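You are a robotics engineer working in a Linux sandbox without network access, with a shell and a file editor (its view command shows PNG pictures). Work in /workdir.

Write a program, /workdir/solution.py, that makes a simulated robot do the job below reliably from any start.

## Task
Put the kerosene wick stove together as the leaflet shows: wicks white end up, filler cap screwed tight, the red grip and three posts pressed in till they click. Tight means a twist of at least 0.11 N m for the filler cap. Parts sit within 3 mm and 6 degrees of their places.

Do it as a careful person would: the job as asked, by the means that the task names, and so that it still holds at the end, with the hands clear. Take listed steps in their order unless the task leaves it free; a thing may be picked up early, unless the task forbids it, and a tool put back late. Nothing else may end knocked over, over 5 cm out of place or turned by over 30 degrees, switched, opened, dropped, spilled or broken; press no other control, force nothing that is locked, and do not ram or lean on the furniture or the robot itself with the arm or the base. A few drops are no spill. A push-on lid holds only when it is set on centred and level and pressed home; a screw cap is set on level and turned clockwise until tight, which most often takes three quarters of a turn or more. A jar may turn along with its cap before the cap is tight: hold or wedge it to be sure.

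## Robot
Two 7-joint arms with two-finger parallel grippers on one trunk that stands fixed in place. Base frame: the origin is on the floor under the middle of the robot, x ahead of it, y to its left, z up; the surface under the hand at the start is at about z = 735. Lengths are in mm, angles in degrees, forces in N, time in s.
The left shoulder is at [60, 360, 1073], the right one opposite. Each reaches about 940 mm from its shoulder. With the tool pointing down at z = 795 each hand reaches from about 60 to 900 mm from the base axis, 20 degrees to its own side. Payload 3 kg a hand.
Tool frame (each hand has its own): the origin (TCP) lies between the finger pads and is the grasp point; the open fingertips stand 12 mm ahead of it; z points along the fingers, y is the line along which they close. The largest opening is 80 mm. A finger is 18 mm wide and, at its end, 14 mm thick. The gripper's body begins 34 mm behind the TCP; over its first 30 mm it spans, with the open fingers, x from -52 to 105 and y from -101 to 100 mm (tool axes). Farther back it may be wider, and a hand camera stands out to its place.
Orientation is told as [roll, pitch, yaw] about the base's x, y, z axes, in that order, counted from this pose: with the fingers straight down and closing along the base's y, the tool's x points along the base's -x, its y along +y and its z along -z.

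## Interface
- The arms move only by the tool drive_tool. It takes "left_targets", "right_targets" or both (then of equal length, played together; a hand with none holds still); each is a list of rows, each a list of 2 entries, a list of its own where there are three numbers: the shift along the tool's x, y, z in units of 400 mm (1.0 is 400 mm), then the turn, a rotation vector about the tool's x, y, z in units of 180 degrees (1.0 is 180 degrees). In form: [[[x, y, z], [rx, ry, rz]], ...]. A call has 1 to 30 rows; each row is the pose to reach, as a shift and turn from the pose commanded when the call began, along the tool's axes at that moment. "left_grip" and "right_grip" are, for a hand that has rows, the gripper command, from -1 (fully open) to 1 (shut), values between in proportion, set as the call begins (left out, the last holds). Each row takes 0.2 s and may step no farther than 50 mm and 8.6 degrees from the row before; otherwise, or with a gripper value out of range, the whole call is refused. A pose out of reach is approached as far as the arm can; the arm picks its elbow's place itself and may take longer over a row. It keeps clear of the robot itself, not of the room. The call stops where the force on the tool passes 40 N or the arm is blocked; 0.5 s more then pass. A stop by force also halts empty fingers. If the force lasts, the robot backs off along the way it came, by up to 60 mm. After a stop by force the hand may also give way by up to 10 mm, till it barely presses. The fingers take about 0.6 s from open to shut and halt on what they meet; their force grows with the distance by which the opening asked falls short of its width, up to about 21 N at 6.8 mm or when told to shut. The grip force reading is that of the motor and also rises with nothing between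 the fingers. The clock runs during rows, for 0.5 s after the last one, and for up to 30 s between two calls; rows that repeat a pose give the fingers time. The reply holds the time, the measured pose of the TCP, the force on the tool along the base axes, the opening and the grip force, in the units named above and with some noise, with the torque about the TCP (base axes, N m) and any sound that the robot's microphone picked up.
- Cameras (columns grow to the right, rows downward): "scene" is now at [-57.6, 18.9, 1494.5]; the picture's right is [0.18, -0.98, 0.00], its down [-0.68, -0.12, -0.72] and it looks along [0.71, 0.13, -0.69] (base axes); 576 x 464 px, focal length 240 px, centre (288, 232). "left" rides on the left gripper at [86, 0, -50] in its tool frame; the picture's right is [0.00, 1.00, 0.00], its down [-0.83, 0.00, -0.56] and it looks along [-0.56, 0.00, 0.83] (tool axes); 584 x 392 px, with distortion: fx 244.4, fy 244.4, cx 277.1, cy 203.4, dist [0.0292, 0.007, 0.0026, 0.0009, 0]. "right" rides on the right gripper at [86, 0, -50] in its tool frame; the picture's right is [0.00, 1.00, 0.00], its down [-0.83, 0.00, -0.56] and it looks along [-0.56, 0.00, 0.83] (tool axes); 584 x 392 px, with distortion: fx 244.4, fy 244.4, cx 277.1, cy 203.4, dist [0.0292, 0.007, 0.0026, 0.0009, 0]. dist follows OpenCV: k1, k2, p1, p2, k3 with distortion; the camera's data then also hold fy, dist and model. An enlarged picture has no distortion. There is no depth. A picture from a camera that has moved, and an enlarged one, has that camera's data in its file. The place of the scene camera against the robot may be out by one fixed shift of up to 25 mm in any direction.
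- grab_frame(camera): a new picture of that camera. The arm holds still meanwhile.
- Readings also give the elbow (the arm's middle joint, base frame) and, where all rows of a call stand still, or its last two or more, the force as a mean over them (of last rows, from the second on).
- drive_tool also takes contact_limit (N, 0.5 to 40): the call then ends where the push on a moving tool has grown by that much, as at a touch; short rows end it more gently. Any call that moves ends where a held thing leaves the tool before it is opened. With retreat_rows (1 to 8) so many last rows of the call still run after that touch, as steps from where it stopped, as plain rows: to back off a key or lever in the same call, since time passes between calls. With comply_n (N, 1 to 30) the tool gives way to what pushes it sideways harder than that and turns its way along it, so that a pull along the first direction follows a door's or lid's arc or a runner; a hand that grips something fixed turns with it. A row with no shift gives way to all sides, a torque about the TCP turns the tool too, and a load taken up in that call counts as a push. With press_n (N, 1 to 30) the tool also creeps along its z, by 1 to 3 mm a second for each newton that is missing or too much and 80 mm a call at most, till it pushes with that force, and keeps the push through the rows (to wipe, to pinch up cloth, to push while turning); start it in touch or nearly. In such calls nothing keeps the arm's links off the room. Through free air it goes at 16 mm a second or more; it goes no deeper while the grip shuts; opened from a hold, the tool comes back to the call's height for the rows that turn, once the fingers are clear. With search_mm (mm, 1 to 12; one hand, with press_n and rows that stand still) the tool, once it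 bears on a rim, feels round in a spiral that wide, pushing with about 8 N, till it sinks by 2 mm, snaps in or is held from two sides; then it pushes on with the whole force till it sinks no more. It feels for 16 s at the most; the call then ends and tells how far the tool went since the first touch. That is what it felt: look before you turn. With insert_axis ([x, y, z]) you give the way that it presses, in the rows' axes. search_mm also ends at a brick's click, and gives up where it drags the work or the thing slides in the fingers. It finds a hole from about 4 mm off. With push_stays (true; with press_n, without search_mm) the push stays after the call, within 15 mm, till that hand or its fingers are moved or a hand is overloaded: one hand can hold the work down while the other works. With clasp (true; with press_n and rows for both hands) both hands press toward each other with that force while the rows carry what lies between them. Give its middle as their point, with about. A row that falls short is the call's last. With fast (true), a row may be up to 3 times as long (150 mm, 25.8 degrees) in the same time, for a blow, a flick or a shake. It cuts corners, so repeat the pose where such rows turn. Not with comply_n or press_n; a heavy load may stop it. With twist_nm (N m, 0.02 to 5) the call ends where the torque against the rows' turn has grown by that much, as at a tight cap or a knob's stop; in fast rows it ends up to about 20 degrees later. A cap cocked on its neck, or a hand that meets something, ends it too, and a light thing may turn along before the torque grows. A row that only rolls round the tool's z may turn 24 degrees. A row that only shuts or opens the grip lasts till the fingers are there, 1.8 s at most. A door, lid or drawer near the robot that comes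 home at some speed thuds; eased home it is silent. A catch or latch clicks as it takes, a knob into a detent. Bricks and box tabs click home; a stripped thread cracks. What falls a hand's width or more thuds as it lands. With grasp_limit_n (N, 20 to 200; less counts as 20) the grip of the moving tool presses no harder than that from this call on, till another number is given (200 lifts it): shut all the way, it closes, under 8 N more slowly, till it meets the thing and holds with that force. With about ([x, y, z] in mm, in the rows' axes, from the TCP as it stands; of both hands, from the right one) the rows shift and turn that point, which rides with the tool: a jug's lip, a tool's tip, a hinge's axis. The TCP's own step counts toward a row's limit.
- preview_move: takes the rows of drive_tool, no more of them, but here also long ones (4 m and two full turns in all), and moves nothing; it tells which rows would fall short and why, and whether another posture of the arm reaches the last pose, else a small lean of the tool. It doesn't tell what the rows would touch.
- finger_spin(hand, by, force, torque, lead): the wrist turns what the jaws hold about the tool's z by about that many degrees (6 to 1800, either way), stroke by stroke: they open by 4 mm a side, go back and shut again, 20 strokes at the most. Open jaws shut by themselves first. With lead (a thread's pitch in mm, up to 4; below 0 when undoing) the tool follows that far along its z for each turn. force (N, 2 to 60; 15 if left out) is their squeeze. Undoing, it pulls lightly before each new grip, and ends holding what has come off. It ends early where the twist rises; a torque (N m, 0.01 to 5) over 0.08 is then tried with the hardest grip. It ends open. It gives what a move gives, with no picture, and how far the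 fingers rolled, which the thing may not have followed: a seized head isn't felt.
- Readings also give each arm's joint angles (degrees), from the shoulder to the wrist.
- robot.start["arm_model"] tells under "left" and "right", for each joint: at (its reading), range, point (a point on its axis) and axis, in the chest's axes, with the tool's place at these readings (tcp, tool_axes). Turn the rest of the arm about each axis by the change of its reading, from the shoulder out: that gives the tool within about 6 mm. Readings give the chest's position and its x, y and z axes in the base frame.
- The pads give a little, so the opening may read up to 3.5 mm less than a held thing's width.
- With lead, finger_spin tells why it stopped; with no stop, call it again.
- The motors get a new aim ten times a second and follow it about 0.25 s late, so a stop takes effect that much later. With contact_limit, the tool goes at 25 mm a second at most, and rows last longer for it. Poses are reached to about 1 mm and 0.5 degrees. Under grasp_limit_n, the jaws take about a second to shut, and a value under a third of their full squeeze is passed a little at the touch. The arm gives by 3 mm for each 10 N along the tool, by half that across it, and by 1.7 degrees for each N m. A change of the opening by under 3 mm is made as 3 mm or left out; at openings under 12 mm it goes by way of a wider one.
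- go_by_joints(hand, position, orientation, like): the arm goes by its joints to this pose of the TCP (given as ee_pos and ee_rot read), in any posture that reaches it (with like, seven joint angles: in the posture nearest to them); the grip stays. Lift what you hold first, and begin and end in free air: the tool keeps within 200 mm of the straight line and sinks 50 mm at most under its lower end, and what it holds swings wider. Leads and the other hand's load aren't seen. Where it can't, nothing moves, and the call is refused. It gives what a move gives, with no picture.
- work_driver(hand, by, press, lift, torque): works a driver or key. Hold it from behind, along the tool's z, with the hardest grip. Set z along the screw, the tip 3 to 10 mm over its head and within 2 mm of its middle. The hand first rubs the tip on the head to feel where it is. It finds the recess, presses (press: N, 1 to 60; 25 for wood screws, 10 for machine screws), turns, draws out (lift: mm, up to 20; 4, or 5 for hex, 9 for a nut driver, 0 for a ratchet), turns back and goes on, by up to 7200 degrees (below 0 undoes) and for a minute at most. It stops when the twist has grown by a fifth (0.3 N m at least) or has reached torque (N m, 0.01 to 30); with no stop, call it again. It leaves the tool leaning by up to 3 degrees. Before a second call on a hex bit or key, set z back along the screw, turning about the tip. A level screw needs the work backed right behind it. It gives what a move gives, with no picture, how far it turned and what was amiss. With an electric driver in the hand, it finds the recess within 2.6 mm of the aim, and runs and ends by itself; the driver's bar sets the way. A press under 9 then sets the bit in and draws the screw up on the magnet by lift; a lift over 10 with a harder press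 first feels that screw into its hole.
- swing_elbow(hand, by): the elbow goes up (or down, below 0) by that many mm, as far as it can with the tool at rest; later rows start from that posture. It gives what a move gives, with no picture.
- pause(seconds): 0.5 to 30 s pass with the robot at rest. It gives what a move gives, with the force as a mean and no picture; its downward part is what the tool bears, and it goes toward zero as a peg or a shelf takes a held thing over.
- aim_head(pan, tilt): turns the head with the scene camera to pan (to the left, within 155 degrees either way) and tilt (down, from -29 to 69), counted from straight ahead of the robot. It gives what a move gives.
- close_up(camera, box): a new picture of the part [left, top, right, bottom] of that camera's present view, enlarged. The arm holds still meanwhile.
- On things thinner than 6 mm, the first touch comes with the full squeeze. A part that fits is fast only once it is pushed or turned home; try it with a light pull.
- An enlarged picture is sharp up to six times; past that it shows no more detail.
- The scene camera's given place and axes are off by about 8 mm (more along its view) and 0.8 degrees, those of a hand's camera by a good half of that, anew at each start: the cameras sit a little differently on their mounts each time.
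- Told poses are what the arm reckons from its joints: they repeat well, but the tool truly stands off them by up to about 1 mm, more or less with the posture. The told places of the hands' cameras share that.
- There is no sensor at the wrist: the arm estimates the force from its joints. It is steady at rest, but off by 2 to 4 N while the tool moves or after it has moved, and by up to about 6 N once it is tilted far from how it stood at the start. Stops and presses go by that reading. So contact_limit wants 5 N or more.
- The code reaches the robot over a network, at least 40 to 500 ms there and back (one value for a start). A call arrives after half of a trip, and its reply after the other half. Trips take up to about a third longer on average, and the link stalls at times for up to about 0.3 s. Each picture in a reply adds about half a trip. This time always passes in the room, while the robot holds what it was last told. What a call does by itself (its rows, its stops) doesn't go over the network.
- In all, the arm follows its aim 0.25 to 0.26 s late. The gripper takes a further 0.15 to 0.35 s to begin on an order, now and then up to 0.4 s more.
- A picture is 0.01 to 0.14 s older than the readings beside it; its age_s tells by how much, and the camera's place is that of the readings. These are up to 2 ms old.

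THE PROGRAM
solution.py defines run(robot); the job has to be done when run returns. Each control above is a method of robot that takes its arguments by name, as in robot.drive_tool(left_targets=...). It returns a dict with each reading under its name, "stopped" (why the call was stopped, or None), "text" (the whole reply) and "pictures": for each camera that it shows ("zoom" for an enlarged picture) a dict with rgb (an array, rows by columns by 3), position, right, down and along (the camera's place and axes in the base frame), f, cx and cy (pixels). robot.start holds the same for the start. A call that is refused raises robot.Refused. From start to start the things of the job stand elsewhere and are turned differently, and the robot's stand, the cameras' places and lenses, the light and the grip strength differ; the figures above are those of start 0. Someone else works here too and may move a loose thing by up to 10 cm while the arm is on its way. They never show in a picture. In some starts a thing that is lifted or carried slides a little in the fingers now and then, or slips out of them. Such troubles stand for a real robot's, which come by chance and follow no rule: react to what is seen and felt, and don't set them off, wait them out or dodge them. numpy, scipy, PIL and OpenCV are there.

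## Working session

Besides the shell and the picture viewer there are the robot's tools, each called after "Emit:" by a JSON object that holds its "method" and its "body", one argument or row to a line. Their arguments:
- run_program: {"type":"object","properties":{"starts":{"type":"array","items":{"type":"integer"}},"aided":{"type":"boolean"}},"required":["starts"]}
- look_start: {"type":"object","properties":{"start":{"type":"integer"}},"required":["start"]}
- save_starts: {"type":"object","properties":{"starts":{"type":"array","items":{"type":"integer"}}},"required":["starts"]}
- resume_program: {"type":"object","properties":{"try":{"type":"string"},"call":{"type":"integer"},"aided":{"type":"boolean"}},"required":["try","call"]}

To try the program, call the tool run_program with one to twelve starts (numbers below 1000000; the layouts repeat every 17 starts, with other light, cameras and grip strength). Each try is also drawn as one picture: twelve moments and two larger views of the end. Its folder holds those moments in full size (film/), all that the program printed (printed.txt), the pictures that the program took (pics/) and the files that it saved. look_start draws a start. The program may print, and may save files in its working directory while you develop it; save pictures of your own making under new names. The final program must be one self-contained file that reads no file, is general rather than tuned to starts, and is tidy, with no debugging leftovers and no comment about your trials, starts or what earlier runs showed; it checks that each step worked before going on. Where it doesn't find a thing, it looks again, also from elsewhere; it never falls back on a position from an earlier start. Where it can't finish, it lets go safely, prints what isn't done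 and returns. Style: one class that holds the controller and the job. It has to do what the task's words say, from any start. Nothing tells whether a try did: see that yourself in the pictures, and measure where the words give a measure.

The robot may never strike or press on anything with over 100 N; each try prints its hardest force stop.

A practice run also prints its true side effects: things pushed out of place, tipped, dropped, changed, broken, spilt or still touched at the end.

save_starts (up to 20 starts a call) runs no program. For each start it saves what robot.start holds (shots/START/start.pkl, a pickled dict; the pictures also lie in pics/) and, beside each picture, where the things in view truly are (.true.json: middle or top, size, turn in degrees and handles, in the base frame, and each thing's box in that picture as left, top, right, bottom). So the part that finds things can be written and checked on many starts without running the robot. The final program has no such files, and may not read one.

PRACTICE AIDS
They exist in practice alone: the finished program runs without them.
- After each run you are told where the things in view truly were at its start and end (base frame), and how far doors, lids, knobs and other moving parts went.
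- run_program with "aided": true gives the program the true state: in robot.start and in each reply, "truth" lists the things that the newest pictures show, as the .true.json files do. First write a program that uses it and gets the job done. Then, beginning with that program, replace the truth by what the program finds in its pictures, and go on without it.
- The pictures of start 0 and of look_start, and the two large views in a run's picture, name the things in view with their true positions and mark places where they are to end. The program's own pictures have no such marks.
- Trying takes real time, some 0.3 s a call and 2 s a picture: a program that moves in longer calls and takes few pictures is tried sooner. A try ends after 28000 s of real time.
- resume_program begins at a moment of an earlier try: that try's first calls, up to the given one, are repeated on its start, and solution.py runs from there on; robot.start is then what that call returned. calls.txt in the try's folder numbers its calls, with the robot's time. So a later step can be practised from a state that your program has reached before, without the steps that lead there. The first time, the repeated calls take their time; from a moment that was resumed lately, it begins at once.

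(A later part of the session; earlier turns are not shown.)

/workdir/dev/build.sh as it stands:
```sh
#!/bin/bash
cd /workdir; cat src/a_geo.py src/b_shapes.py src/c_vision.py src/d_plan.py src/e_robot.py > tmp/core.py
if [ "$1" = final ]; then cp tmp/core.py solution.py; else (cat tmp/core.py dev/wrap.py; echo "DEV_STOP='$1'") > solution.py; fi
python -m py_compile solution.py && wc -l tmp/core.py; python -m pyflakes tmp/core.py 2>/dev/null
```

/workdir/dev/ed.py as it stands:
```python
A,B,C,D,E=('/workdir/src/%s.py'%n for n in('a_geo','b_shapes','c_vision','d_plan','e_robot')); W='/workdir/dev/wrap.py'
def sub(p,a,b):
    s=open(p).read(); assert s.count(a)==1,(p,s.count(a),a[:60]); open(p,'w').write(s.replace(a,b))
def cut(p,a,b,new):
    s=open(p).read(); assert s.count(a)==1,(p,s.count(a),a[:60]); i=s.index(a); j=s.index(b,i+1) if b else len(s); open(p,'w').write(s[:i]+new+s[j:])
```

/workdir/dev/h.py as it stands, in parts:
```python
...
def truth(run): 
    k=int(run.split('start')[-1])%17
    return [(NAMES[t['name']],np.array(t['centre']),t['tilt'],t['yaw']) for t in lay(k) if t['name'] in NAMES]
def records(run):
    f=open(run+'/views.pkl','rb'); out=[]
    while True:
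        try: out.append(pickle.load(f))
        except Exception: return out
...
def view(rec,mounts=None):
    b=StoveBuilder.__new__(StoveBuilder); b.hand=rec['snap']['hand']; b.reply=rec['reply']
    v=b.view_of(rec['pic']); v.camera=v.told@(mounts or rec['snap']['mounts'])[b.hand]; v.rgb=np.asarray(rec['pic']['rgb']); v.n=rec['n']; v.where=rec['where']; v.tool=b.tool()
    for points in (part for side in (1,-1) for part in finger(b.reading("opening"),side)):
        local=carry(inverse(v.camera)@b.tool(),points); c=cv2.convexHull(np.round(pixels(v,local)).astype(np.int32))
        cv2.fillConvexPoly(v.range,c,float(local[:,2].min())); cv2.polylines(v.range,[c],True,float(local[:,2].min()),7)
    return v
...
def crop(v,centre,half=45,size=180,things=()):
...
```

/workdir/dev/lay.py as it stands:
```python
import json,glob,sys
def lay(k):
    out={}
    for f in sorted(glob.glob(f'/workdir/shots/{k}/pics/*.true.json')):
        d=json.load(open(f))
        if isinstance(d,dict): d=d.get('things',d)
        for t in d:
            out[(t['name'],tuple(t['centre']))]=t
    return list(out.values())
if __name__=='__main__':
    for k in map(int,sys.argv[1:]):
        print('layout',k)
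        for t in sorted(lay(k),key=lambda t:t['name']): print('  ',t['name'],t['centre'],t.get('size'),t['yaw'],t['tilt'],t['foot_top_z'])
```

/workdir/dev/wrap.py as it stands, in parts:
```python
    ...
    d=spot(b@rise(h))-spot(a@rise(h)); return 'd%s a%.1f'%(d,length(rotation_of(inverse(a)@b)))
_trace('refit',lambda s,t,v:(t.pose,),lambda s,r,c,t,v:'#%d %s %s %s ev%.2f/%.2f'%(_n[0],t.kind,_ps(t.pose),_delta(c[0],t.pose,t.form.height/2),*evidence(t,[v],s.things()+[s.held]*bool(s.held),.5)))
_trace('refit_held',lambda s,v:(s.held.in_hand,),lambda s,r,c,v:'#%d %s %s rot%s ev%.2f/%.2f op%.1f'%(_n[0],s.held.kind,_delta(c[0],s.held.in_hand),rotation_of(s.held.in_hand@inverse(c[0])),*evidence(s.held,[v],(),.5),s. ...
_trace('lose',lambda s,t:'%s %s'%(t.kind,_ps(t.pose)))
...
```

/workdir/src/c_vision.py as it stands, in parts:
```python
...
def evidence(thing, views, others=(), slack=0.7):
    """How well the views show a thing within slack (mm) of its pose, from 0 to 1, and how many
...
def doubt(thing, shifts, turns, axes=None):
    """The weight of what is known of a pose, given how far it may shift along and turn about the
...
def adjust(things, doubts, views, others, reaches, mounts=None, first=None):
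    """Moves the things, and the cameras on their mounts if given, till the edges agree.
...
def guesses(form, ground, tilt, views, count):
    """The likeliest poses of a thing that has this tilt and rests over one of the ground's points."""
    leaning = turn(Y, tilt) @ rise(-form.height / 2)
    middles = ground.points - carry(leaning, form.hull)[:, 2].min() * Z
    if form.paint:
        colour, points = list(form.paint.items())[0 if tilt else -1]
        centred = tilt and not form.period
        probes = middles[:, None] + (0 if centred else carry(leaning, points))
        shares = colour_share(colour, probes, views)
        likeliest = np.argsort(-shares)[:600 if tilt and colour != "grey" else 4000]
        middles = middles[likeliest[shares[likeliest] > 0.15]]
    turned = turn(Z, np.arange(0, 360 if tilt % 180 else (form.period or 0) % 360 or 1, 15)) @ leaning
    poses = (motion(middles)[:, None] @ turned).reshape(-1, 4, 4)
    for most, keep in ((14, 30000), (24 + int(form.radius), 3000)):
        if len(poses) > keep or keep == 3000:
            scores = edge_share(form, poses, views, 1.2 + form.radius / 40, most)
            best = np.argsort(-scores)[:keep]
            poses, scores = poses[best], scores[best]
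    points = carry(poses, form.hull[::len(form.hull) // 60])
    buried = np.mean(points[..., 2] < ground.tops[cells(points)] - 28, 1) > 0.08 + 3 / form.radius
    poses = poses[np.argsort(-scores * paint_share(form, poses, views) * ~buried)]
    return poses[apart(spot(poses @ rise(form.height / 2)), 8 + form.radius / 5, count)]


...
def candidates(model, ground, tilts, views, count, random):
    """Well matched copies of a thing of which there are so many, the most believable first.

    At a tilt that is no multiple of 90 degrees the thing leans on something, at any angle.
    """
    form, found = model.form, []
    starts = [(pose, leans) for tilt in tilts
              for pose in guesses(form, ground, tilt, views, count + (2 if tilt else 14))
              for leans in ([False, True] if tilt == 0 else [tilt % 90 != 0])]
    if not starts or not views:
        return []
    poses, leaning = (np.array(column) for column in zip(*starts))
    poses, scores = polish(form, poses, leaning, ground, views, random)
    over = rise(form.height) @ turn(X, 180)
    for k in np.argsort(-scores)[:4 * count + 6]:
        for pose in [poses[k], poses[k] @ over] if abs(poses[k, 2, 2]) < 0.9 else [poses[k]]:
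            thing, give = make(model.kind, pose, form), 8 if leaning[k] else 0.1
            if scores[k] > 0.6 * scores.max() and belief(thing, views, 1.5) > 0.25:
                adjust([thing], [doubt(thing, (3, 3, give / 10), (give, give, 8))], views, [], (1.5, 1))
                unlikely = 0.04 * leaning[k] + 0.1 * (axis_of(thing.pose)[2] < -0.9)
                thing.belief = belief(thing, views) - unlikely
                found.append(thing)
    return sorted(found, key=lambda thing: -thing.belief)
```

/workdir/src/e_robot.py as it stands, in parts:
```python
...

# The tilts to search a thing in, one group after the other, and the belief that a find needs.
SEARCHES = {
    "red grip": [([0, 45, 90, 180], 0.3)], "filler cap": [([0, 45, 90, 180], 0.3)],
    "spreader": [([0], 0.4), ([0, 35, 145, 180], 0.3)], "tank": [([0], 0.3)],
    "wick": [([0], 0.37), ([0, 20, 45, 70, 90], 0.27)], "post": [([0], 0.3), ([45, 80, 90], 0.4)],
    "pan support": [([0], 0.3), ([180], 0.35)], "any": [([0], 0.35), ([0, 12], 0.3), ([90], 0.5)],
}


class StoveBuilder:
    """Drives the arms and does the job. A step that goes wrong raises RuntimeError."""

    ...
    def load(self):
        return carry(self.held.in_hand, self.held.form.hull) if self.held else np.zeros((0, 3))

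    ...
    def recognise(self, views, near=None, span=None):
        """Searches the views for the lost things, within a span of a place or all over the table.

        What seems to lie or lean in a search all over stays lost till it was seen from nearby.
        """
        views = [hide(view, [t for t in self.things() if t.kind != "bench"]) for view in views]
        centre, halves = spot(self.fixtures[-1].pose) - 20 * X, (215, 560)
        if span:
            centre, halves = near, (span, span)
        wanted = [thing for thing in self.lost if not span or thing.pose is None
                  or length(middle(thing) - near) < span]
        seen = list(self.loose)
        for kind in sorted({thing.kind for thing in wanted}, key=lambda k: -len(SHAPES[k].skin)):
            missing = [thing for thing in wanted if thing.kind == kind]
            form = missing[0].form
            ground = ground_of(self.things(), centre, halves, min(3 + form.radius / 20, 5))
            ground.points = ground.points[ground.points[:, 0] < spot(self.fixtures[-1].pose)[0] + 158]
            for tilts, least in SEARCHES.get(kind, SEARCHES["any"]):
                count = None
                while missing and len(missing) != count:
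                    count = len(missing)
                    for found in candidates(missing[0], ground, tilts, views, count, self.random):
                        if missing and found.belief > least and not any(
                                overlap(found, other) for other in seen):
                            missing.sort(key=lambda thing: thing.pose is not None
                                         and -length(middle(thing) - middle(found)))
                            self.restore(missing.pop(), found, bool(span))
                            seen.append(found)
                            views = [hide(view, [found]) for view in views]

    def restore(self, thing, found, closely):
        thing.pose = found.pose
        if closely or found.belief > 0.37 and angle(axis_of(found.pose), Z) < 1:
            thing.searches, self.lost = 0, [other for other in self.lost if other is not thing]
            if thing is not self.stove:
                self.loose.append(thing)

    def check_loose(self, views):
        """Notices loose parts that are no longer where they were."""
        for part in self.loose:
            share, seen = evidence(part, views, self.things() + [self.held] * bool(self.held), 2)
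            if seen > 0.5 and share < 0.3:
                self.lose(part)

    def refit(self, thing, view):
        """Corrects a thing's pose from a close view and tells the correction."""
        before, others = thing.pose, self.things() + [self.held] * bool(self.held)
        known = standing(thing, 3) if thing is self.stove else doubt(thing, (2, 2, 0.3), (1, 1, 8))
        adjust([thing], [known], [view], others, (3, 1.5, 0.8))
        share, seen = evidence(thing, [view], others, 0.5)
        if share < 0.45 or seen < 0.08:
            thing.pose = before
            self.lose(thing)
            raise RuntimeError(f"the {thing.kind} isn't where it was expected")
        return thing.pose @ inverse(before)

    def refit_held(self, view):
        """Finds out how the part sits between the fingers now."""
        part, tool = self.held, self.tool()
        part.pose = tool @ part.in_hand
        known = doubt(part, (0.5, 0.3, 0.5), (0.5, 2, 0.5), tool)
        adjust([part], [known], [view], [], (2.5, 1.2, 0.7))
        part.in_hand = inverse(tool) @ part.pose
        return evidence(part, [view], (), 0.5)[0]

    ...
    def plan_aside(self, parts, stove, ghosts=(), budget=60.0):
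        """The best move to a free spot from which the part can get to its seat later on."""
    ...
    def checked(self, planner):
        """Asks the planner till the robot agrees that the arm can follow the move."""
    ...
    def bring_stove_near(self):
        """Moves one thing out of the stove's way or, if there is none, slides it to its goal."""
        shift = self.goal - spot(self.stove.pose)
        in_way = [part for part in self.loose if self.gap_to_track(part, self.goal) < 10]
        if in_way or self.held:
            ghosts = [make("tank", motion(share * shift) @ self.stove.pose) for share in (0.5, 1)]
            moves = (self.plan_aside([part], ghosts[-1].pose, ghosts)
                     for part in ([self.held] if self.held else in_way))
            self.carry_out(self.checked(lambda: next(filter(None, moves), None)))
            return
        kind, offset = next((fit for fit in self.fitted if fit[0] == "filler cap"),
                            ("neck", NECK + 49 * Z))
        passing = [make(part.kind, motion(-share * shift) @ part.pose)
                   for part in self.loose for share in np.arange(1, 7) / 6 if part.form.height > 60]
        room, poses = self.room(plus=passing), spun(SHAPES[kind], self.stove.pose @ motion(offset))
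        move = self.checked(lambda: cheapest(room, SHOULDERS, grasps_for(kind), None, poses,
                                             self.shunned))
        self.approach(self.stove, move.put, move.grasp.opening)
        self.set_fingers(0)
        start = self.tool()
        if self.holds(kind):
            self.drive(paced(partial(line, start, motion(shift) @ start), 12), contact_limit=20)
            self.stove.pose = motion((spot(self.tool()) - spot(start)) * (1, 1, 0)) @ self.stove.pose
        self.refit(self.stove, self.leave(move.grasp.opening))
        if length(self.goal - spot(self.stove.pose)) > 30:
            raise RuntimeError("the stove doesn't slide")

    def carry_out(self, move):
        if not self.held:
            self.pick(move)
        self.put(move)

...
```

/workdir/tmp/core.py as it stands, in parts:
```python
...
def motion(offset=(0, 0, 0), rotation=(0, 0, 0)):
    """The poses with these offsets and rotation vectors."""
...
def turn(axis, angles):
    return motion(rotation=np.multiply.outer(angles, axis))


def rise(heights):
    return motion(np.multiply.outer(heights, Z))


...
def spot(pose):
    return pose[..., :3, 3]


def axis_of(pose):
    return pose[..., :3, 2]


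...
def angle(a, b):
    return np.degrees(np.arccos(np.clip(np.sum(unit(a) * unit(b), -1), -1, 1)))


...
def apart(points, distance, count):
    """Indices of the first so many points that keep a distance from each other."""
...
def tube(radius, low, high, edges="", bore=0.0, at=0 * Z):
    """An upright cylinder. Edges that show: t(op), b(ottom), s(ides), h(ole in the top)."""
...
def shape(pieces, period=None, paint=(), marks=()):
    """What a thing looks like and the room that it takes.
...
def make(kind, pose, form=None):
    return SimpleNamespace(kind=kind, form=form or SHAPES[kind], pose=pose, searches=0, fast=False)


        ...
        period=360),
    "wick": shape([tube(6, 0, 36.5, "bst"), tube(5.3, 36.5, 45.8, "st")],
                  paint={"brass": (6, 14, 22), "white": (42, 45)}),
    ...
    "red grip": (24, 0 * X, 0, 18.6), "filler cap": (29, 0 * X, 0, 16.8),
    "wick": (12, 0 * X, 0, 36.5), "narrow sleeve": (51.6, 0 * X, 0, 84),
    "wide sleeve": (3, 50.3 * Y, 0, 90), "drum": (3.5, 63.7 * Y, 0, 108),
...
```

View /workdir/tmp/a.png

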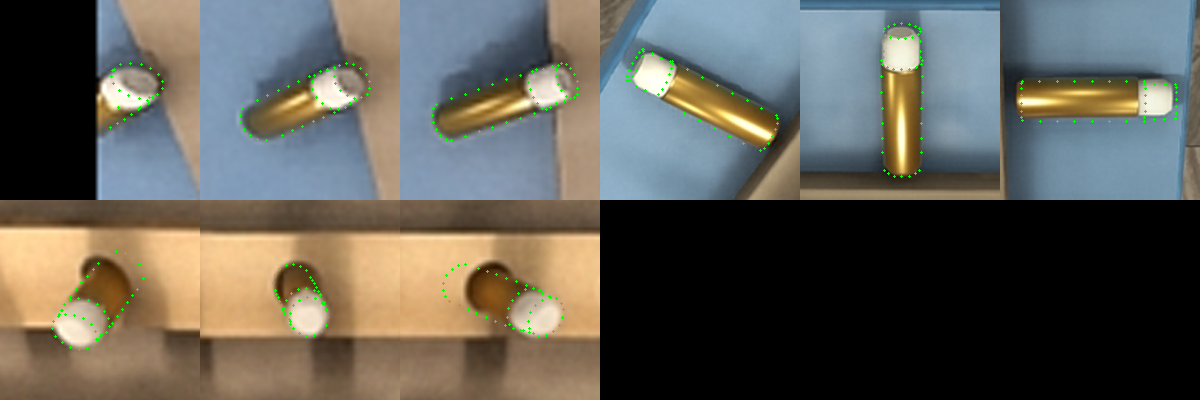

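```bash
cd /workdir; cat > dev/h8.py <<'E'
from h import *
MM=pickle.load(open('tmp/mounts.pkl','rb')); cases=[]
for k in (12,7,3,9,2,5):
    run='runs/018_start%d'%k; R=records(run); T=truth(run); A=[view(r,MM[run]) for r in R[18:-1]]
    for c in [t for t in T if t[0]=='wick' and t[2] in(0,90)]:
        V=[v for v in A if crop(v,c[1]) is not None]
        if len(V)<2: continue
        t=make('wick',motion(c[1])@turn(Z,180)@turn(Y,c[2])@rise(-23)); adjust([t],[doubt(t,(.5,.5,.1),(.1,.1,3))],V,[],(1.5,1))
        for v in V:
            u=make('wick',t.pose); adjust([u],[doubt(u,(1,1,.01),(.01,.01,.01))],[v],[],(1.5,1,.7))
            if evidence(u,[v])[0]>.35: cases.append((u,v,c[2]))
print(len(cases),sum(c[2]==0 for c in cases))
def ev(f,tl): return np.mean([evidence(make('wick',u.pose,shape([f])),[v],(),.1)[0] for u,v,t in cases if t==tl])
for tl in (0,90):
    for nm,F in (('s',lambda r:tube(r,0,34,'s')),('ws',lambda r:tube(r,36,43,'s'))): print(tl,nm,[(r,round(100*ev(F(r),tl))) for r in (5,5.3,5.6,5.9,6.2)])
    for nm,zs,F in (('b',(-1,0,1),lambda r,z:tube(r,z,z+30,'b')),('j',(34,35,36,37),lambda r,z:tube(r,z,z+9,'b')),('t',(43,44,45,46),lambda r,z:tube(r,30,z,'t'))):
        print(tl,nm,[(z,[round(100*ev(F(r,z),tl)) for r in (4.4,5,5.5,6)]) for z in zs])
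E
python dev/h8.py
```

```text
60 23
0 s [(5, 30), (5.3, 46), (5.6, 62), (5.9, 65), (6.2, 54)]
0 ws [(5, 36), (5.3, 52), (5.6, 51), (5.9, 30), (6.2, 11)]
0 b [(-1, [31, 51, 51, 37]), (0, [17, 34, 50, 48]), (1, [14, 21, 32, 42])]
0 j [(34, [39, 37, 21, 12]), (35, [23, 46, 44, 24]), (36, [16, 24, 45, 43]), (37, [22, 20, 25, 35])]
0 t [(43, [14, 27, 31, 20]), (44, [26, 22, 20, 15]), (45, [32, 16, 13, 10]), (46, [20, 21, 14, 6])]
90 s [(5, 43), (5.3, 55), (5.6, 68), (5.9, 70), (6.2, 59)]
90 ws [(5, 65), (5.3, 76), (5.6, 68), (5.9, 41), (6.2, 18)]
90 b [(-1, [22, 15, 8, 4]), (0, [34, 34, 30, 23]), (1, [9, 17, 21, 19])]
90 j [(34, [-5, -9, -12, -18]), (35, [20, 17, 10, 0]), (36, [32, 35, 34, 28]), (37, [10, 13, 10, 6])]
90 t [(43, [-7, -4, -7, -11]), (44, [2, 1, -1, -1]), (45, [16, 9, 6, 5]), (46, [29, 25, 22, 19])]
```

```bash
cd /workdir; python - <<'E'
import sys; sys.path.insert(0,'dev')
from ed import *
sub(B,'''shape([tube(6, 0, 36.5, "bst"), tube(5.3, 36.5, 45.8, "st")],''','''shape([tube(5.8, 0, 36, "bst"), tube(5.4, 36, 44, "s"), tube(4.6, 44, 45.6, "t")],''')
sub(D,'"wick": (12, 0 * X, 0, 36.5)','"wick": (11.6, 0 * X, 0, 36)')
sub(C,"""    return poses[apart(spot(poses @ rise(form.height / 2)), 8 + form.radius / 5, count)]""","""    features = np.c_[spot(poses @ rise(form.height / 2)), 15 * axis_of(poses)]
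    return poses[apart(features, 8 + form.radius / 5, count)]""")
sub(C,"count + (2 if tilt else 14))","count + (6 if tilt else 20))")
cut(E,'''# The tilts to search''','}\n','''# The tilts to search a thing in, one group after the other, and the belief that a find needs.
# Only a find of the first group is trusted from afar.
SEARCHES = {
    "red grip": [([0], 0.56), ([0, 45, 90, 180], 0.3)],
    "filler cap": [([0], 0.44), ([0, 45, 90, 180], 0.3)],
    "spreader": [([0], 0.42), ([0, 35, 145, 180], 0.3)],
    "wick": [([0], 0.37), ([0, 20, 45, 70, 90], 0.26)],
    "post": [([0], 0.35), ([0], 0.28), ([45, 80, 90], 0.4)],
    "pan support": [([0], 0.35), ([0], 0.28), ([180], 0.35)],
    "tank": [([0], 0.35)], "any": [([0], 0.38), ([0, 12], 0.3), ([90], 0.5)],
''')
sub(E,"for tilts, least in SEARCHES.get(kind, SEARCHES[\"any\"]):","for rank, (tilts, least) in enumerate(SEARCHES.get(kind, SEARCHES[\"any\"])):")
sub(E,"self.restore(missing.pop(), found, bool(span))","""upright = angle(axis_of(found.pose), Z) < 1
                            self.restore(missing.pop(), found, span or upright and rank == 0)""")
sub(E,"def restore(self, thing, found, closely):","def restore(self, thing, found, sure):")
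sub(E,"        if closely or found.belief > 0.37 and angle(axis_of(found.pose), Z) < 1:","        if sure:")
sub(E,"if seen > 0.5 and share < 0.3:","if seen > 0.5 and share < 0.27:")
sub(E,"doubt(thing, (2, 2, 0.3), (1, 1, 8))","doubt(thing, (2, 2, 0.3), (2, 2, 8))")
sub(E,"""        share, seen = evidence(thing, [view], others, 0.5)
        if share < 0.45 or seen < 0.08:""","""        share, seen = evidence(thing, [view], others)
        if share < 0.3 or seen < 0.08:""")
sub(E,"(0.5, 0.3, 0.5), (0.5, 2, 0.5), tool)","(0.7, 0.5, 0.7), (0.7, 3, 0.7), tool)")
sub(E,"return evidence(part, [view], (), 0.5)[0]","return evidence(part, [view])[0]")
sub(E,"""            self.carry_out(self.checked(lambda: next(filter(None, moves), None)))""","""            self.carry_out(self.checked(lambda: next(filter(None, (
                self.plan_aside([part], ghosts[-1].pose, ghosts) for part in parts)), None)))""")
cut(E,"""            moves = (self.plan_aside""","""            self.carry_out(self.checked(lambda: next""","""            parts = [self.held] if self.held else in_way
""")
s=open(W).read().replace("bool(s.held),.5)","bool(s.held))").replace("[v],(),.5)","[v])"); open(W,'w').write(s)
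E
dev/build.sh ""
```

```text
1493 tmp/core.py
```

Emit:
{"method": "run_program", "body": {
  "starts": [0,1,3,6]
}}

```text
start 0: the program ran to its end; ended at 1172 s after 446 calls; force stops 0; side effects: none; picture: runs/019_start0/film.png
truly, at the start (base frame, mm): wick tube middle [691.0, -17.0, 770.0], turned -178.0 degrees; wick tube middle [615.0, -67.0, 758.0], turned 42.0 degrees; wick tube middle [726.0, -90.0, 770.0], turned 87.0 degrees; wick tube middle [718.0, -133.0, 770.0], turned 162.0 degrees; wick tube middle [667.0, -326.0, 770.0], turned 119.0 degrees; wick tube middle [754.0, -241.0, 770.0], turned -4.0 degrees; narrow pierced sleeve middle [807.0, 280.0, 789.0], turned -90.0 degrees; wide pierced sleeve middle [899.0, -297.0, 792.0], turned -115.0 degrees; burner drum middle [842.0, -125.0, 801.0], turned -90.0 degrees; flame spreader middle [677.0, 240.0, 760.0], turned -90.0 degrees; pan support middle [692.0, 456.0, 757.0], turned -80.0 degrees; filler cap middle [667.0, 175.0, 756.0], turned 166.0 degrees; wick raiser grip middle [662.0, 28.0, 757.0], turned -114.0 degrees; stove post middle [727.0, -175.0, 814.0], turned -90.0 degrees; stove post middle [727.0, -220.0, 814.0], turned -90.0 degrees; stove post middle [727.0, -265.0, 814.0], turned -90.0 degrees
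truly, at the end (base frame, mm): wick tube middle [724.0, 93.0, 820.0], turned -161.0 degrees; wick tube middle [705.0, 61.0, 820.0], turned 54.0 degrees; wick tube middle [759.0, 93.0, 820.0], turned 96.0 degrees; wick tube middle [760.0, 30.0, 820.0], turned -149.0 degrees; wick tube middle [778.0, 62.0, 820.0], turned 18.0 degrees; narrow pierced sleeve middle [742.0, 62.0, 839.0], turned -106.0 degrees; wide pierced sleeve middle [743.0, 61.0, 842.0], turned -88.0 degrees; burner drum middle [743.0, 61.0, 851.0], turned -79.0 degrees; flame spreader middle [741.0, 62.0, 886.0], turned -106.0 degrees; pan support middle [692.0, 456.0, 757.0], turned -80.0 degrees; filler cap middle [655.0, 60.0, 807.0], turned 174.0 degrees; wick raiser grip middle [787.0, -13.0, 811.0], turned -116.0 degrees; stove post middle [701.0, -12.0, 864.0], turned -82.0 degrees; stove post middle [698.0, 133.0, 864.0], turned -72.0 degrees; stove post middle [632.0, 181.0, 754.0], turned -93.0 degrees
Stopped: the tank can't be found. Not fitted: 1 x post, 1 x pan support

start 1: the program ran to its end; ended at 1199 s after 432 calls; force stops 0; side effects: none; picture: runs/019_start1/film.png
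truly, at the start (base frame, mm): wick tube middle [711.0, -22.0, 770.0], turned 138.0 degrees; wick tube middle [614.0, -98.0, 758.0], turned -117.0 degrees; wick tube middle [689.0, -125.0, 770.0], turned -132.0 degrees; wick tube middle [632.0, 30.0, 770.0], turned -165.0 degrees; wick tube middle [765.0, -187.0, 770.0], turned -59.0 degrees; wick tube middle [699.0, -202.0, 770.0], turned 98.0 degrees; narrow pierced sleeve middle [807.0, 330.0, 789.0], turned -90.0 degrees; wide pierced sleeve middle [862.0, -253.0, 792.0], turned 151.0 degrees; burner drum middle [842.0, -75.0, 801.0], turned -90.0 degrees; flame spreader middle [677.0, 290.0, 760.0], turned -90.0 degrees; pan support middle [812.0, 513.0, 757.0], turned 94.0 degrees; filler cap middle [677.0, 180.0, 756.0], turned -90.0 degrees; wick raiser grip middle [688.0, 67.0, 757.0], turned -117.0 degrees; stove post middle [727.0, -125.0, 814.0], turned -90.0 degrees; stove post middle [727.0, -170.0, 814.0], turned -90.0 degrees; stove post middle [727.0, -215.0, 814.0], turned -90.0 degrees
truly, at the end (base frame, mm): wick tube middle [758.0, 97.0, 820.0], turned 151.0 degrees; wick tube middle [703.0, 127.0, 820.0], turned -97.0 degrees; wick tube middle [774.0, 130.0, 820.0], turned 163.0 degrees; wick tube middle [756.0, 160.0, 820.0], turned -150.0 degrees; wick tube middle [719.0, 159.0, 820.0], turned -31.0 degrees; wick tube middle [722.0, 97.0, 820.0], turned 168.0 degrees; narrow pierced sleeve middle [738.0, 129.0, 839.0], turned -105.0 degrees; wide pierced sleeve middle [739.0, 130.0, 842.0], turned -180.0 degrees; burner drum middle [587.0, -313.0, 794.0], turned -153.0 degrees; flame spreader middle [677.0, 290.0, 760.0], turned -90.0 degrees; pan support middle [812.0, 513.0, 757.0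], turned 94.0 degrees; filler cap middle [651.0, 126.0, 807.0], turned -96.0 degrees; wick raiser grip middle [784.0, 54.0, 811.0], turned -55.0 degrees; stove post middle [695.0, 5.0, 814.0], turned -80.0 degrees; stove post middle [645.0, 38.0, 814.0], turned -71.0 degrees; stove post middle [715.0, -20.0, 814.0], turned -78.0 degrees
Stopped: the tank can't be found. Not fitted: 1 x drum, 1 x spreader, 3 x post, 1 x pan support

start 3: the program ran to its end; ended at 1350 s after 526 calls; force stops 0; side effects: none; picture: runs/019_start3/film.png
truly, at the start (base frame, mm): wick tube middle [549.0, -47.0, 741.0], turned -90.0 degrees; wick tube middle [706.0, 9.0, 770.0], turned 127.0 degrees; wick tube middle [652.0, -27.0, 770.0], turned -85.0 degrees; wick tube middle [658.0, 6.0, 770.0], turned -90.0 degrees; wick tube middle [570.0, 91.0, 758.0], turned -31.0 degrees; wick tube middle [633.0, -241.0, 770.0], turned -167.0 degrees; narrow pierced sleeve middle [757.0, 380.0, 789.0], turned -90.0 degrees; wide pierced sleeve middle [792.0, -214.0, 792.0], turned -94.0 degrees; burner drum middle [792.0, -25.0, 801.0], turned -90.0 degrees; flame spreader middle [649.0, 384.0, 760.0], turned 169.0 degrees; pan support middle [701.0, 550.0, 757.0], turned 69.0 degrees; filler cap middle [612.0, 274.0, 756.0], turned 55.0 degrees; wick raiser grip middle [594.0, 173.0, 757.0], turned -25.0 degrees; stove post middle [677.0, -75.0, 814.0], turned -90.0 degrees; stove post middle [677.0, -120.0, 814.0], turned -90.0 degrees; stove post middle [677.0, -165.0, 814.0], turned -90.0 degrees
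truly, at the end (base frame, mm): wick tube middle [549.0, -47.0, 741.0], turned -90.0 degrees; wick tube middle [703.0, 175.0, 820.0], turned 128.0 degrees; wick tube middle [686.0, 144.0, 820.0], turned -70.0 degrees; wick tube middle [739.0, 177.0, 820.0], turned -74.0 degrees; wick tube middle [740.0, 113.0, 820.0], turned -23.0 degrees; wick tube middle [703.0, 113.0, 820.0], turned -141.0 degrees; narrow pierced sleeve middle [757.0, 380.0, 789.0], turned -90.0 degrees; wide pierced sleeve middle [792.0, -214.0, 792.0], turned -94.0 degrees; burner drum middle [835.0, 300.0, 801.0], turned -67.0 degrees; flame spreader middle [649.0, 384.0, 760.0], turned 169.0 degrees; pan support middle [701.0, 550.0, 757.0], turned 69.0 degrees; filler cap middle [634.0, 143.0, 807.0], turned 48.0 degrees; wick raiser grip middle [766.0, 70.0, 811.0], turned -44.0 degrees; stove post middle [615.0, 249.0, 814.0], turned -61.0 degrees; stove post middle [667.0, -7.0, 814.0], turned 145.0 degrees; stove post middle [677.0, -165.0, 814.0], turned -90.0 degrees
Stopped: the post doesn't go down. Not fitted: 1 x wick, 1 x narrow sleeve, 1 x wide sleeve, 1 x drum, 1 x spreader, 3 x post, 1 x pan support

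start 6: the program ran to its end; ended at 778 s after 261 calls; force stops 1, the hardest at 40 N; side effects: none; picture: runs/019_start6/film.png
truly, at the start (base frame, mm): wick tube middle [575.0, -104.0, 754.0], turned 159.0 degrees; wick tube middle [642.0, -129.0, 770.0], turned 3.0 degrees; wick tube middle [747.0, -68.0, 770.0], turned -9.0 degrees; wick tube middle [656.0, -74.0, 770.0], turned 102.0 degrees; wick tube middle [668.0, -315.0, 747.0], turned 53.0 degrees; wick tube middle [648.0, -170.0, 770.0], turned -69.0 degrees; narrow pierced sleeve middle [757.0, 330.0, 789.0], turned -90.0 degrees; wide pierced sleeve middle [837.0, -258.0, 792.0], turned -50.0 degrees; burner drum middle [834.0, -94.0, 801.0], turned -92.0 degrees; flame spreader middle [660.0, 325.0, 760.0], turned 87.0 degrees; pan support middle [631.0, 504.0, 757.0], turned 94.0 degrees; filler cap middle [628.0, 217.0, 756.0], turned 35.0 degrees; wick raiser grip middle [566.0, 165.0, 747.0], turned 82.0 degrees; stove post middle [677.0, -125.0, 814.0], turned -90.0 degrees; stove post middle [677.0, -170.0, 814.0], turned -90.0 degrees; stove post middle [677.0, -215.0, 814.0], turned -90.0 degrees
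truly, at the end (base frame, mm): wick tube middle [575.0, -104.0, 754.0], turned 159.0 degrees; wick tube middle [642.0, -129.0, 770.0], turned 3.0 degrees; wick tube middle [747.0, -68.0, 770.0], turned -9.0 degrees; wick tube middle [656.0, -74.0, 770.0], turned 102.0 degrees; wick tube middle [669.0, -315.0, 747.0], turned 55.0 degrees; wick tube middle [648.0, -170.0, 770.0], turned -69.0 degrees; narrow pierced sleeve middle [757.0, 330.0, 789.0], turned -90.0 degrees; wide pierced sleeve middle [837.0, -258.0, 792.0], turned -50.0 degrees; burner drum middle [834.0, -94.0, 801.0], turned -92.0 degrees; flame spreader middle [660.0, 325.0, 760.0], turned 87.0 degrees; pan support middle [631.0, 504.0, 757.0], turned 94.0 degrees; filler cap middle [628.0, 217.0, 756.0], turned 35.0 degrees; wick raiser grip middle [733.0, -44.0, 759.0], turned 113.0 degrees; stove post middle [677.0, -125.0, 814.0], turned -90.0 degrees; stove post middle [677.0, -170.0, 814.0], turned -90.0 degrees; stove post middle [677.0, -215.0, 814.0], turned -90.0 degrees
Stopped: the wick isn't where it was expected. Not fitted: 1 x red grip, 1 x filler cap, 6 x wick, 1 x narrow sleeve, 1 x wide sleeve, 1 x drum, 1 x spreader, 3 x post, 1 x pan support
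```

```bash
cd /workdir; ls runs | tail -30; wc -l src/*; ls runs/019_start0; wc runs/019_start*/log.txt
```

```text
015_start10
015_start11
015_start2
015_start3
015_start4
015_start5
015_start6
015_start7
015_start8
015_start9
016_start12
016_start6
017_start12
017_start6
018_start10
018_start11
018_start12
018_start13
018_start16
018_start2
018_start3
018_start4
018_start5
018_start6
018_start7
018_start9
019_start0
019_start1
019_start3
019_start6
  117 src/a_geo.py
  143 src/b_shapes.py
  344 src/c_vision.py
  223 src/d_plan.py
  666 src/e_robot.py
 1493 total
calls.txt
film
film.png
log.txt
pics
printed.txt
solution.py
views.pkl
  222  3123 19520 runs/019_start0/log.txt
  199  2777 17781 runs/019_start1/log.txt
  365  5477 34110 runs/019_start3/log.txt
  156  2558 15857 runs/019_start6/log.txt
  942 13935 87268 total
```

```bash
cd /workdir; cat src/a_geo.py src/b_shapes.py
```

```text
"""Puts the kerosene wick stove together with two arms and their hand cameras.

The cameras are calibrated on the tank and the racks, and the parts are found by matching their
edges in many pictures. Grasps and paths are checked against a height map of all that was found.

Lengths are in mm and angles in degrees. A pose is a 4 x 4 matrix, or a stack of them. A part's
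own frame lies in the middle of its underside, with z pointing up when the part is in its place.
"""
from contextlib import suppress
from functools import cache, partial
from types import SimpleNamespace

import cv2
import numpy as np
from scipy.linalg import block_diag
from scipy.spatial.distance import cdist
from scipy.spatial.transform import Rotation

X, Y, Z = np.eye(3)


# ---------------------------------------------------------------------------------- poses

def motion(offset=(0, 0, 0), rotation=(0, 0, 0)):
    """The poses with these offsets and rotation vectors."""
    offset, rotation = np.asarray(offset, float), np.asarray(rotation, float)
    matrices = Rotation.from_rotvec(np.radians(rotation).reshape(-1, 3)).as_matrix()
    pose = np.tile(np.eye(4), np.broadcast_shapes(offset.shape, rotation.shape)[:-1] + (1, 1))
    pose[..., :3, :3] = matrices.reshape(rotation.shape + (3,))
    pose[..., :3, 3] = offset
    return pose


def turn(axis, angles):
    return motion(rotation=np.multiply.outer(angles, axis))


def rise(heights):
    return motion(np.multiply.outer(heights, Z))


def inverse(pose):
    return np.linalg.inv(pose)


def spot(pose):
    return pose[..., :3, 3]


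def axis_of(pose):
    return pose[..., :3, 2]


def rotation_of(pose):
    return np.degrees(Rotation.from_matrix(pose[..., :3, :3]).as_rotvec())


def carry(pose, points):
    """Points given in the frame of a pose, told in the frame that the pose is given in."""
    return points @ np.swapaxes(pose[..., :3, :3], -1, -2) + pose[..., None, :3, 3]


def length(vectors):
    return np.linalg.norm(vectors, axis=-1)


def unit(vectors):
    return vectors / np.maximum(length(vectors), 1e-9)[..., None]


def angle(a, b):
    return np.degrees(np.arccos(np.clip(np.sum(unit(a) * unit(b), -1), -1, 1)))


def swing(a, b):
    """The shortest rotation vector that turns the direction a into b."""
    return unit(np.cross(a, b)) * angle(a, b)[..., None]


def bearing(vectors):
    return np.degrees(np.arctan2(vectors[..., 1], vectors[..., 0]))


def polar(radius, angles, z=0.0):
    a = np.radians(angles)
    return np.stack(np.broadcast_arrays(radius * np.cos(a), radius * np.sin(a), z), -1)


def wrap(angles):
    return (angles + 180) % 360 - 180


def ramp(values, zero, one):
    return np.clip((values - zero) / (one - zero), 0, 1)


def grid(*ranges):
    return np.stack(np.meshgrid(*ranges, indexing="ij"), -1).reshape(-1, len(ranges))


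def spread(low, high, step):
    return np.linspace(low, high, int(np.ceil((high - low) / step)) + 1)


def box(low, high, step=2.0):
    """Points on the faces of a box."""
    points = grid(*(spread(a, b, step) for a, b in zip(low, high)))
    return points[(np.isclose(points, low) | np.isclose(points, high)).any(1)]


def apart(points, distance, count):
    """Indices of the first so many points that keep a distance from each other."""
    left, chosen = np.arange(len(points)), []
    while len(left) and len(chosen) < count:
        chosen.append(left[0])
        left = left[length(points[left] - points[left[0]]) > distance]
    return np.array(chosen, int)


# --------------------------------------------------------------------------------- shapes

def piece(edges, skin, tubes=()):
    """Points on the edges that show, points on the surface, and the tubes that hide things.

    An edge point is a row of: its centre, its radius, the way out from the centre (zero on a
    tube's side, where that depends on the eye) and its face (1 up, -1 down, 0 a side, 2 a hole).
    A tube is a row of: the middle of its underside, its height, its radius and that of its bore.
    """
    return SimpleNamespace(edges=np.reshape(edges, (-1, 7)).astype(np.float32), skin=skin,
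                           tubes=np.reshape(tubes, (-1, 6)))


def tube(radius, low, high, edges="", bore=0.0, at=0 * Z):
    """An upright cylinder. Edges that show: t(op), b(ottom), s(ides), h(ole in the top)."""
    rows = []
    for mark, r, z, face in (("t", radius, high, 1), ("b", radius, low, -1), ("h", bore, high, 2)):
        if mark in edges:
            ways = polar(1, np.linspace(0, 360, int(min(10 + r, 56)), endpoint=False))
            rows += [[*(at + z * Z), r, *way[:2], face] for way in ways]
    if "s" in edges:
        heights = np.linspace(low, high, int(np.clip((high - low) / 4, 2, min(radius, 14))) + 2)[1:-1]
        rows += [[*(at + z * Z), r, 0, 0, 0] for r in (radius, -radius) for z in heights]
    rings = [(radius, z) for z in spread(low, high, 2)]
    rings += [(r, z) for r in spread(bore, radius, 1.5) for z in (low, high)]
    skin = np.vstack([at + polar(r, spread(0, 360, 100 / max(r, 1)), z) for r, z in rings])
    return piece(rows, skin, [*(at + low * Z), high - low, radius, bore])


def slab(low, high, top, step=None, yaw=0):
    """A flat top between two corners. With a step, its edges show."""
    pose, rows = turn(Z, yaw), []
    for x, y, _ in box((*low, 0), (*high, 0), step) if step else ():
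        way = np.isclose((x, y), high) * 1.0 - np.isclose((x, y), low)
        if np.isclose(length(way), 1):
            rows.append([*pose[:3, :3] @ (x, y, top), 0, *pose[:2, :2] @ way, 1])
    return piece(rows, carry(pose, box((*low, top), (*high, top))))


def shifted(whole, offset):
    return piece(whole.edges + np.r_[offset, 0, 0, 0, 0], whole.skin + offset,
                 whole.tubes + np.r_[offset, 0, 0, 0])


def shape(pieces, period=None, paint=(), marks=()):
    """What a thing looks like and the room that it takes.

    It looks the same again after a turn by the period, or after any turn if there is none. Its
    paint gives the colours that show at some points, or heights along its axis. Its marks are
    faint edges that tell its ends apart.
    """
    form = SimpleNamespace(**{key: np.vstack([getattr(p, key) for p in pieces])
                              for key in ("edges", "skin", "tubes")})
    form.period = period
    form.paint = {colour: places if np.ndim(places) > 1 else np.outer(places, Z)
                  for colour, places in dict(paint).items()}
    form.marks = marks and shape(marks)
    form.height, form.radius = form.skin[:, 2].max(), length(form.skin[:, :2]).max()
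    cells = np.round(form.skin / np.clip(form.radius / 4, 3, 8))
    form.hull = form.skin[np.unique(cells, axis=0, return_index=True)[1]]
    return form


def make(kind, pose, form=None):
    return SimpleNamespace(kind=kind, form=form or SHAPES[kind], pose=pose, searches=0, fast=False)


def middle(thing):
    return spot(thing.pose @ rise(thing.form.height / 2))


def skin_of(things):
    return np.vstack([np.zeros((0, 3))] + [carry(thing.pose, thing.form.skin) for thing in things])


def among(thing, things):
    return any(thing is other for other in things)


def is_upright(thing):
    return angle(axis_of(thing.pose), Z) < 5


def gap_between(a, b):
    return cdist(carry(a.pose, a.form.hull), carry(b.pose, b.form.hull)).min()


def overlap(a, b):
    """Whether much of one thing would lie inside the other."""
    x, y, z = carry(inverse(b.pose) @ a.pose, a.form.hull).T
    tubes = b.form.tubes.T[..., None]
    radii = np.hypot(x - tubes[0], y - tubes[1])
    inside = (radii < tubes[4]) & (radii >= tubes[5]) & (z > tubes[2]) & (z < tubes[2] + tubes[3])
    return inside.any(0).mean() > 0.08


TABLE, BOARD = 735.0, 747.0
THIRDS, SIXTHS = np.arange(0, 360, 120), np.arange(0, 360, 60)
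NECK, SPINDLE = polar(87, 180), polar(87, -60)
SHAPES = {
    "tank": shape(
        [tube(106, 0, 42), tube(98, 42, 49), tube(20.4, 49, 64, "t"),
         tube(46.7, 49, 58.8, "h", 45.3), tube(59.8, 49, 60, "th", 57.8),
         tube(9.4, 49, 62.2, "th", 7.8, NECK), tube(6.7, 49, 53.8, "t", at=SPINDLE),
         tube(2.5, 53, 66, at=SPINDLE)]
        + [tube(9, 49, 70, "th", 7.5, at) for at in polar(36, SIXTHS)]
        + [tube(10.8, 49, 68, "th", 9, at) for at in polar(84, THIRDS)], period=360),
    "neck": shape([tube(9.4, 0, 13.2)]),
    "racks": shape(
        [slab((-35, -125), (-5, 125), 15, 8), slab((33, -125), (67, 5), 24, 8)]
        + [tube(6.8, 14, 15, "t", at=at) for at in grid([-20], range(-105, 106, 42), [0])],
        period=360),
    "wick": shape([tube(5.8, 0, 36, "bst"), tube(5.4, 36, 44, "s"), tube(4.6, 44, 45.6, "t")],
                  paint={"brass": (6, 14, 22), "white": (42, 45)}),
    "filler cap": shape([tube(14.5, 0, 16.8, "bst")], paint={"brass": (3, 9, 15)}),
    "red grip": shape([tube(11.9, 0, 18.8, "bst")], paint={"red": (3, 9, 15)},
                      marks=[tube(12, 13.3, 18.8, "b")]),
    "narrow sleeve": shape([tube(25.8, 0, 84, "bsth", 22.8)]),
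    "wide sleeve": shape([tube(51.5, 0, 90, "bsth", 49.1)]),
    "drum": shape([tube(65.5, 0, 108, "bsth", 62)]),
    "spreader": shape([tube(21, 0, 6), tube(28.8, 6, 9.5, "t"), tube(7.6, 9.5, 27, "st")],
                      paint={"grey": (2, 9, 20)}),
    "post": shape([tube(7, 0, 12, "bs"), tube(7, 12, 70), tube(7, 70, 120.8, "st"),
                   tube(4, 120.8, 130, "s"), tube(2, 130, 134)], paint={"grey": (95, 110, 125)}),
    "pan support": shape(
        [tube(85.6, 0.5, 3.5, "th", 79.4)]
        + [tube(11.5, 0, 8, "th", 4.7, at) for at in polar(84, THIRDS)]
        + [slab((35, -3), (94, 3), 22.5, 6, yaw) for yaw in THIRDS + 60],
        period=120, paint={"grey": polar(82.5, range(15, 360, 30), 3)}),
    # The board, with the leaflet behind it and the tub beside it.
    "bench": shape([slab((-170, -440), (170, 440), 0), slab((180, -190), (300, 260), 320),
                    slab((-110, 470), (300, 750), 160)]),
}
RACKS = np.array([-120.0, -250, 0])  # in the board's frame

# Where the parts belong in the tank's frame, in the order of the leaflet's steps.
SEATS = {
    "red grip": [SPINDLE + 54 * Z], "filler cap": [NECK + 56 * Z], "wick": polar(36, SIXTHS, 50),
    "narrow sleeve": [50 * Z], "wide sleeve": [50 * Z], "drum": [50 * Z], "spreader": [126 * Z],
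    "post": polar(84, THIRDS, 50), "pan support": [171 * Z],
}
```

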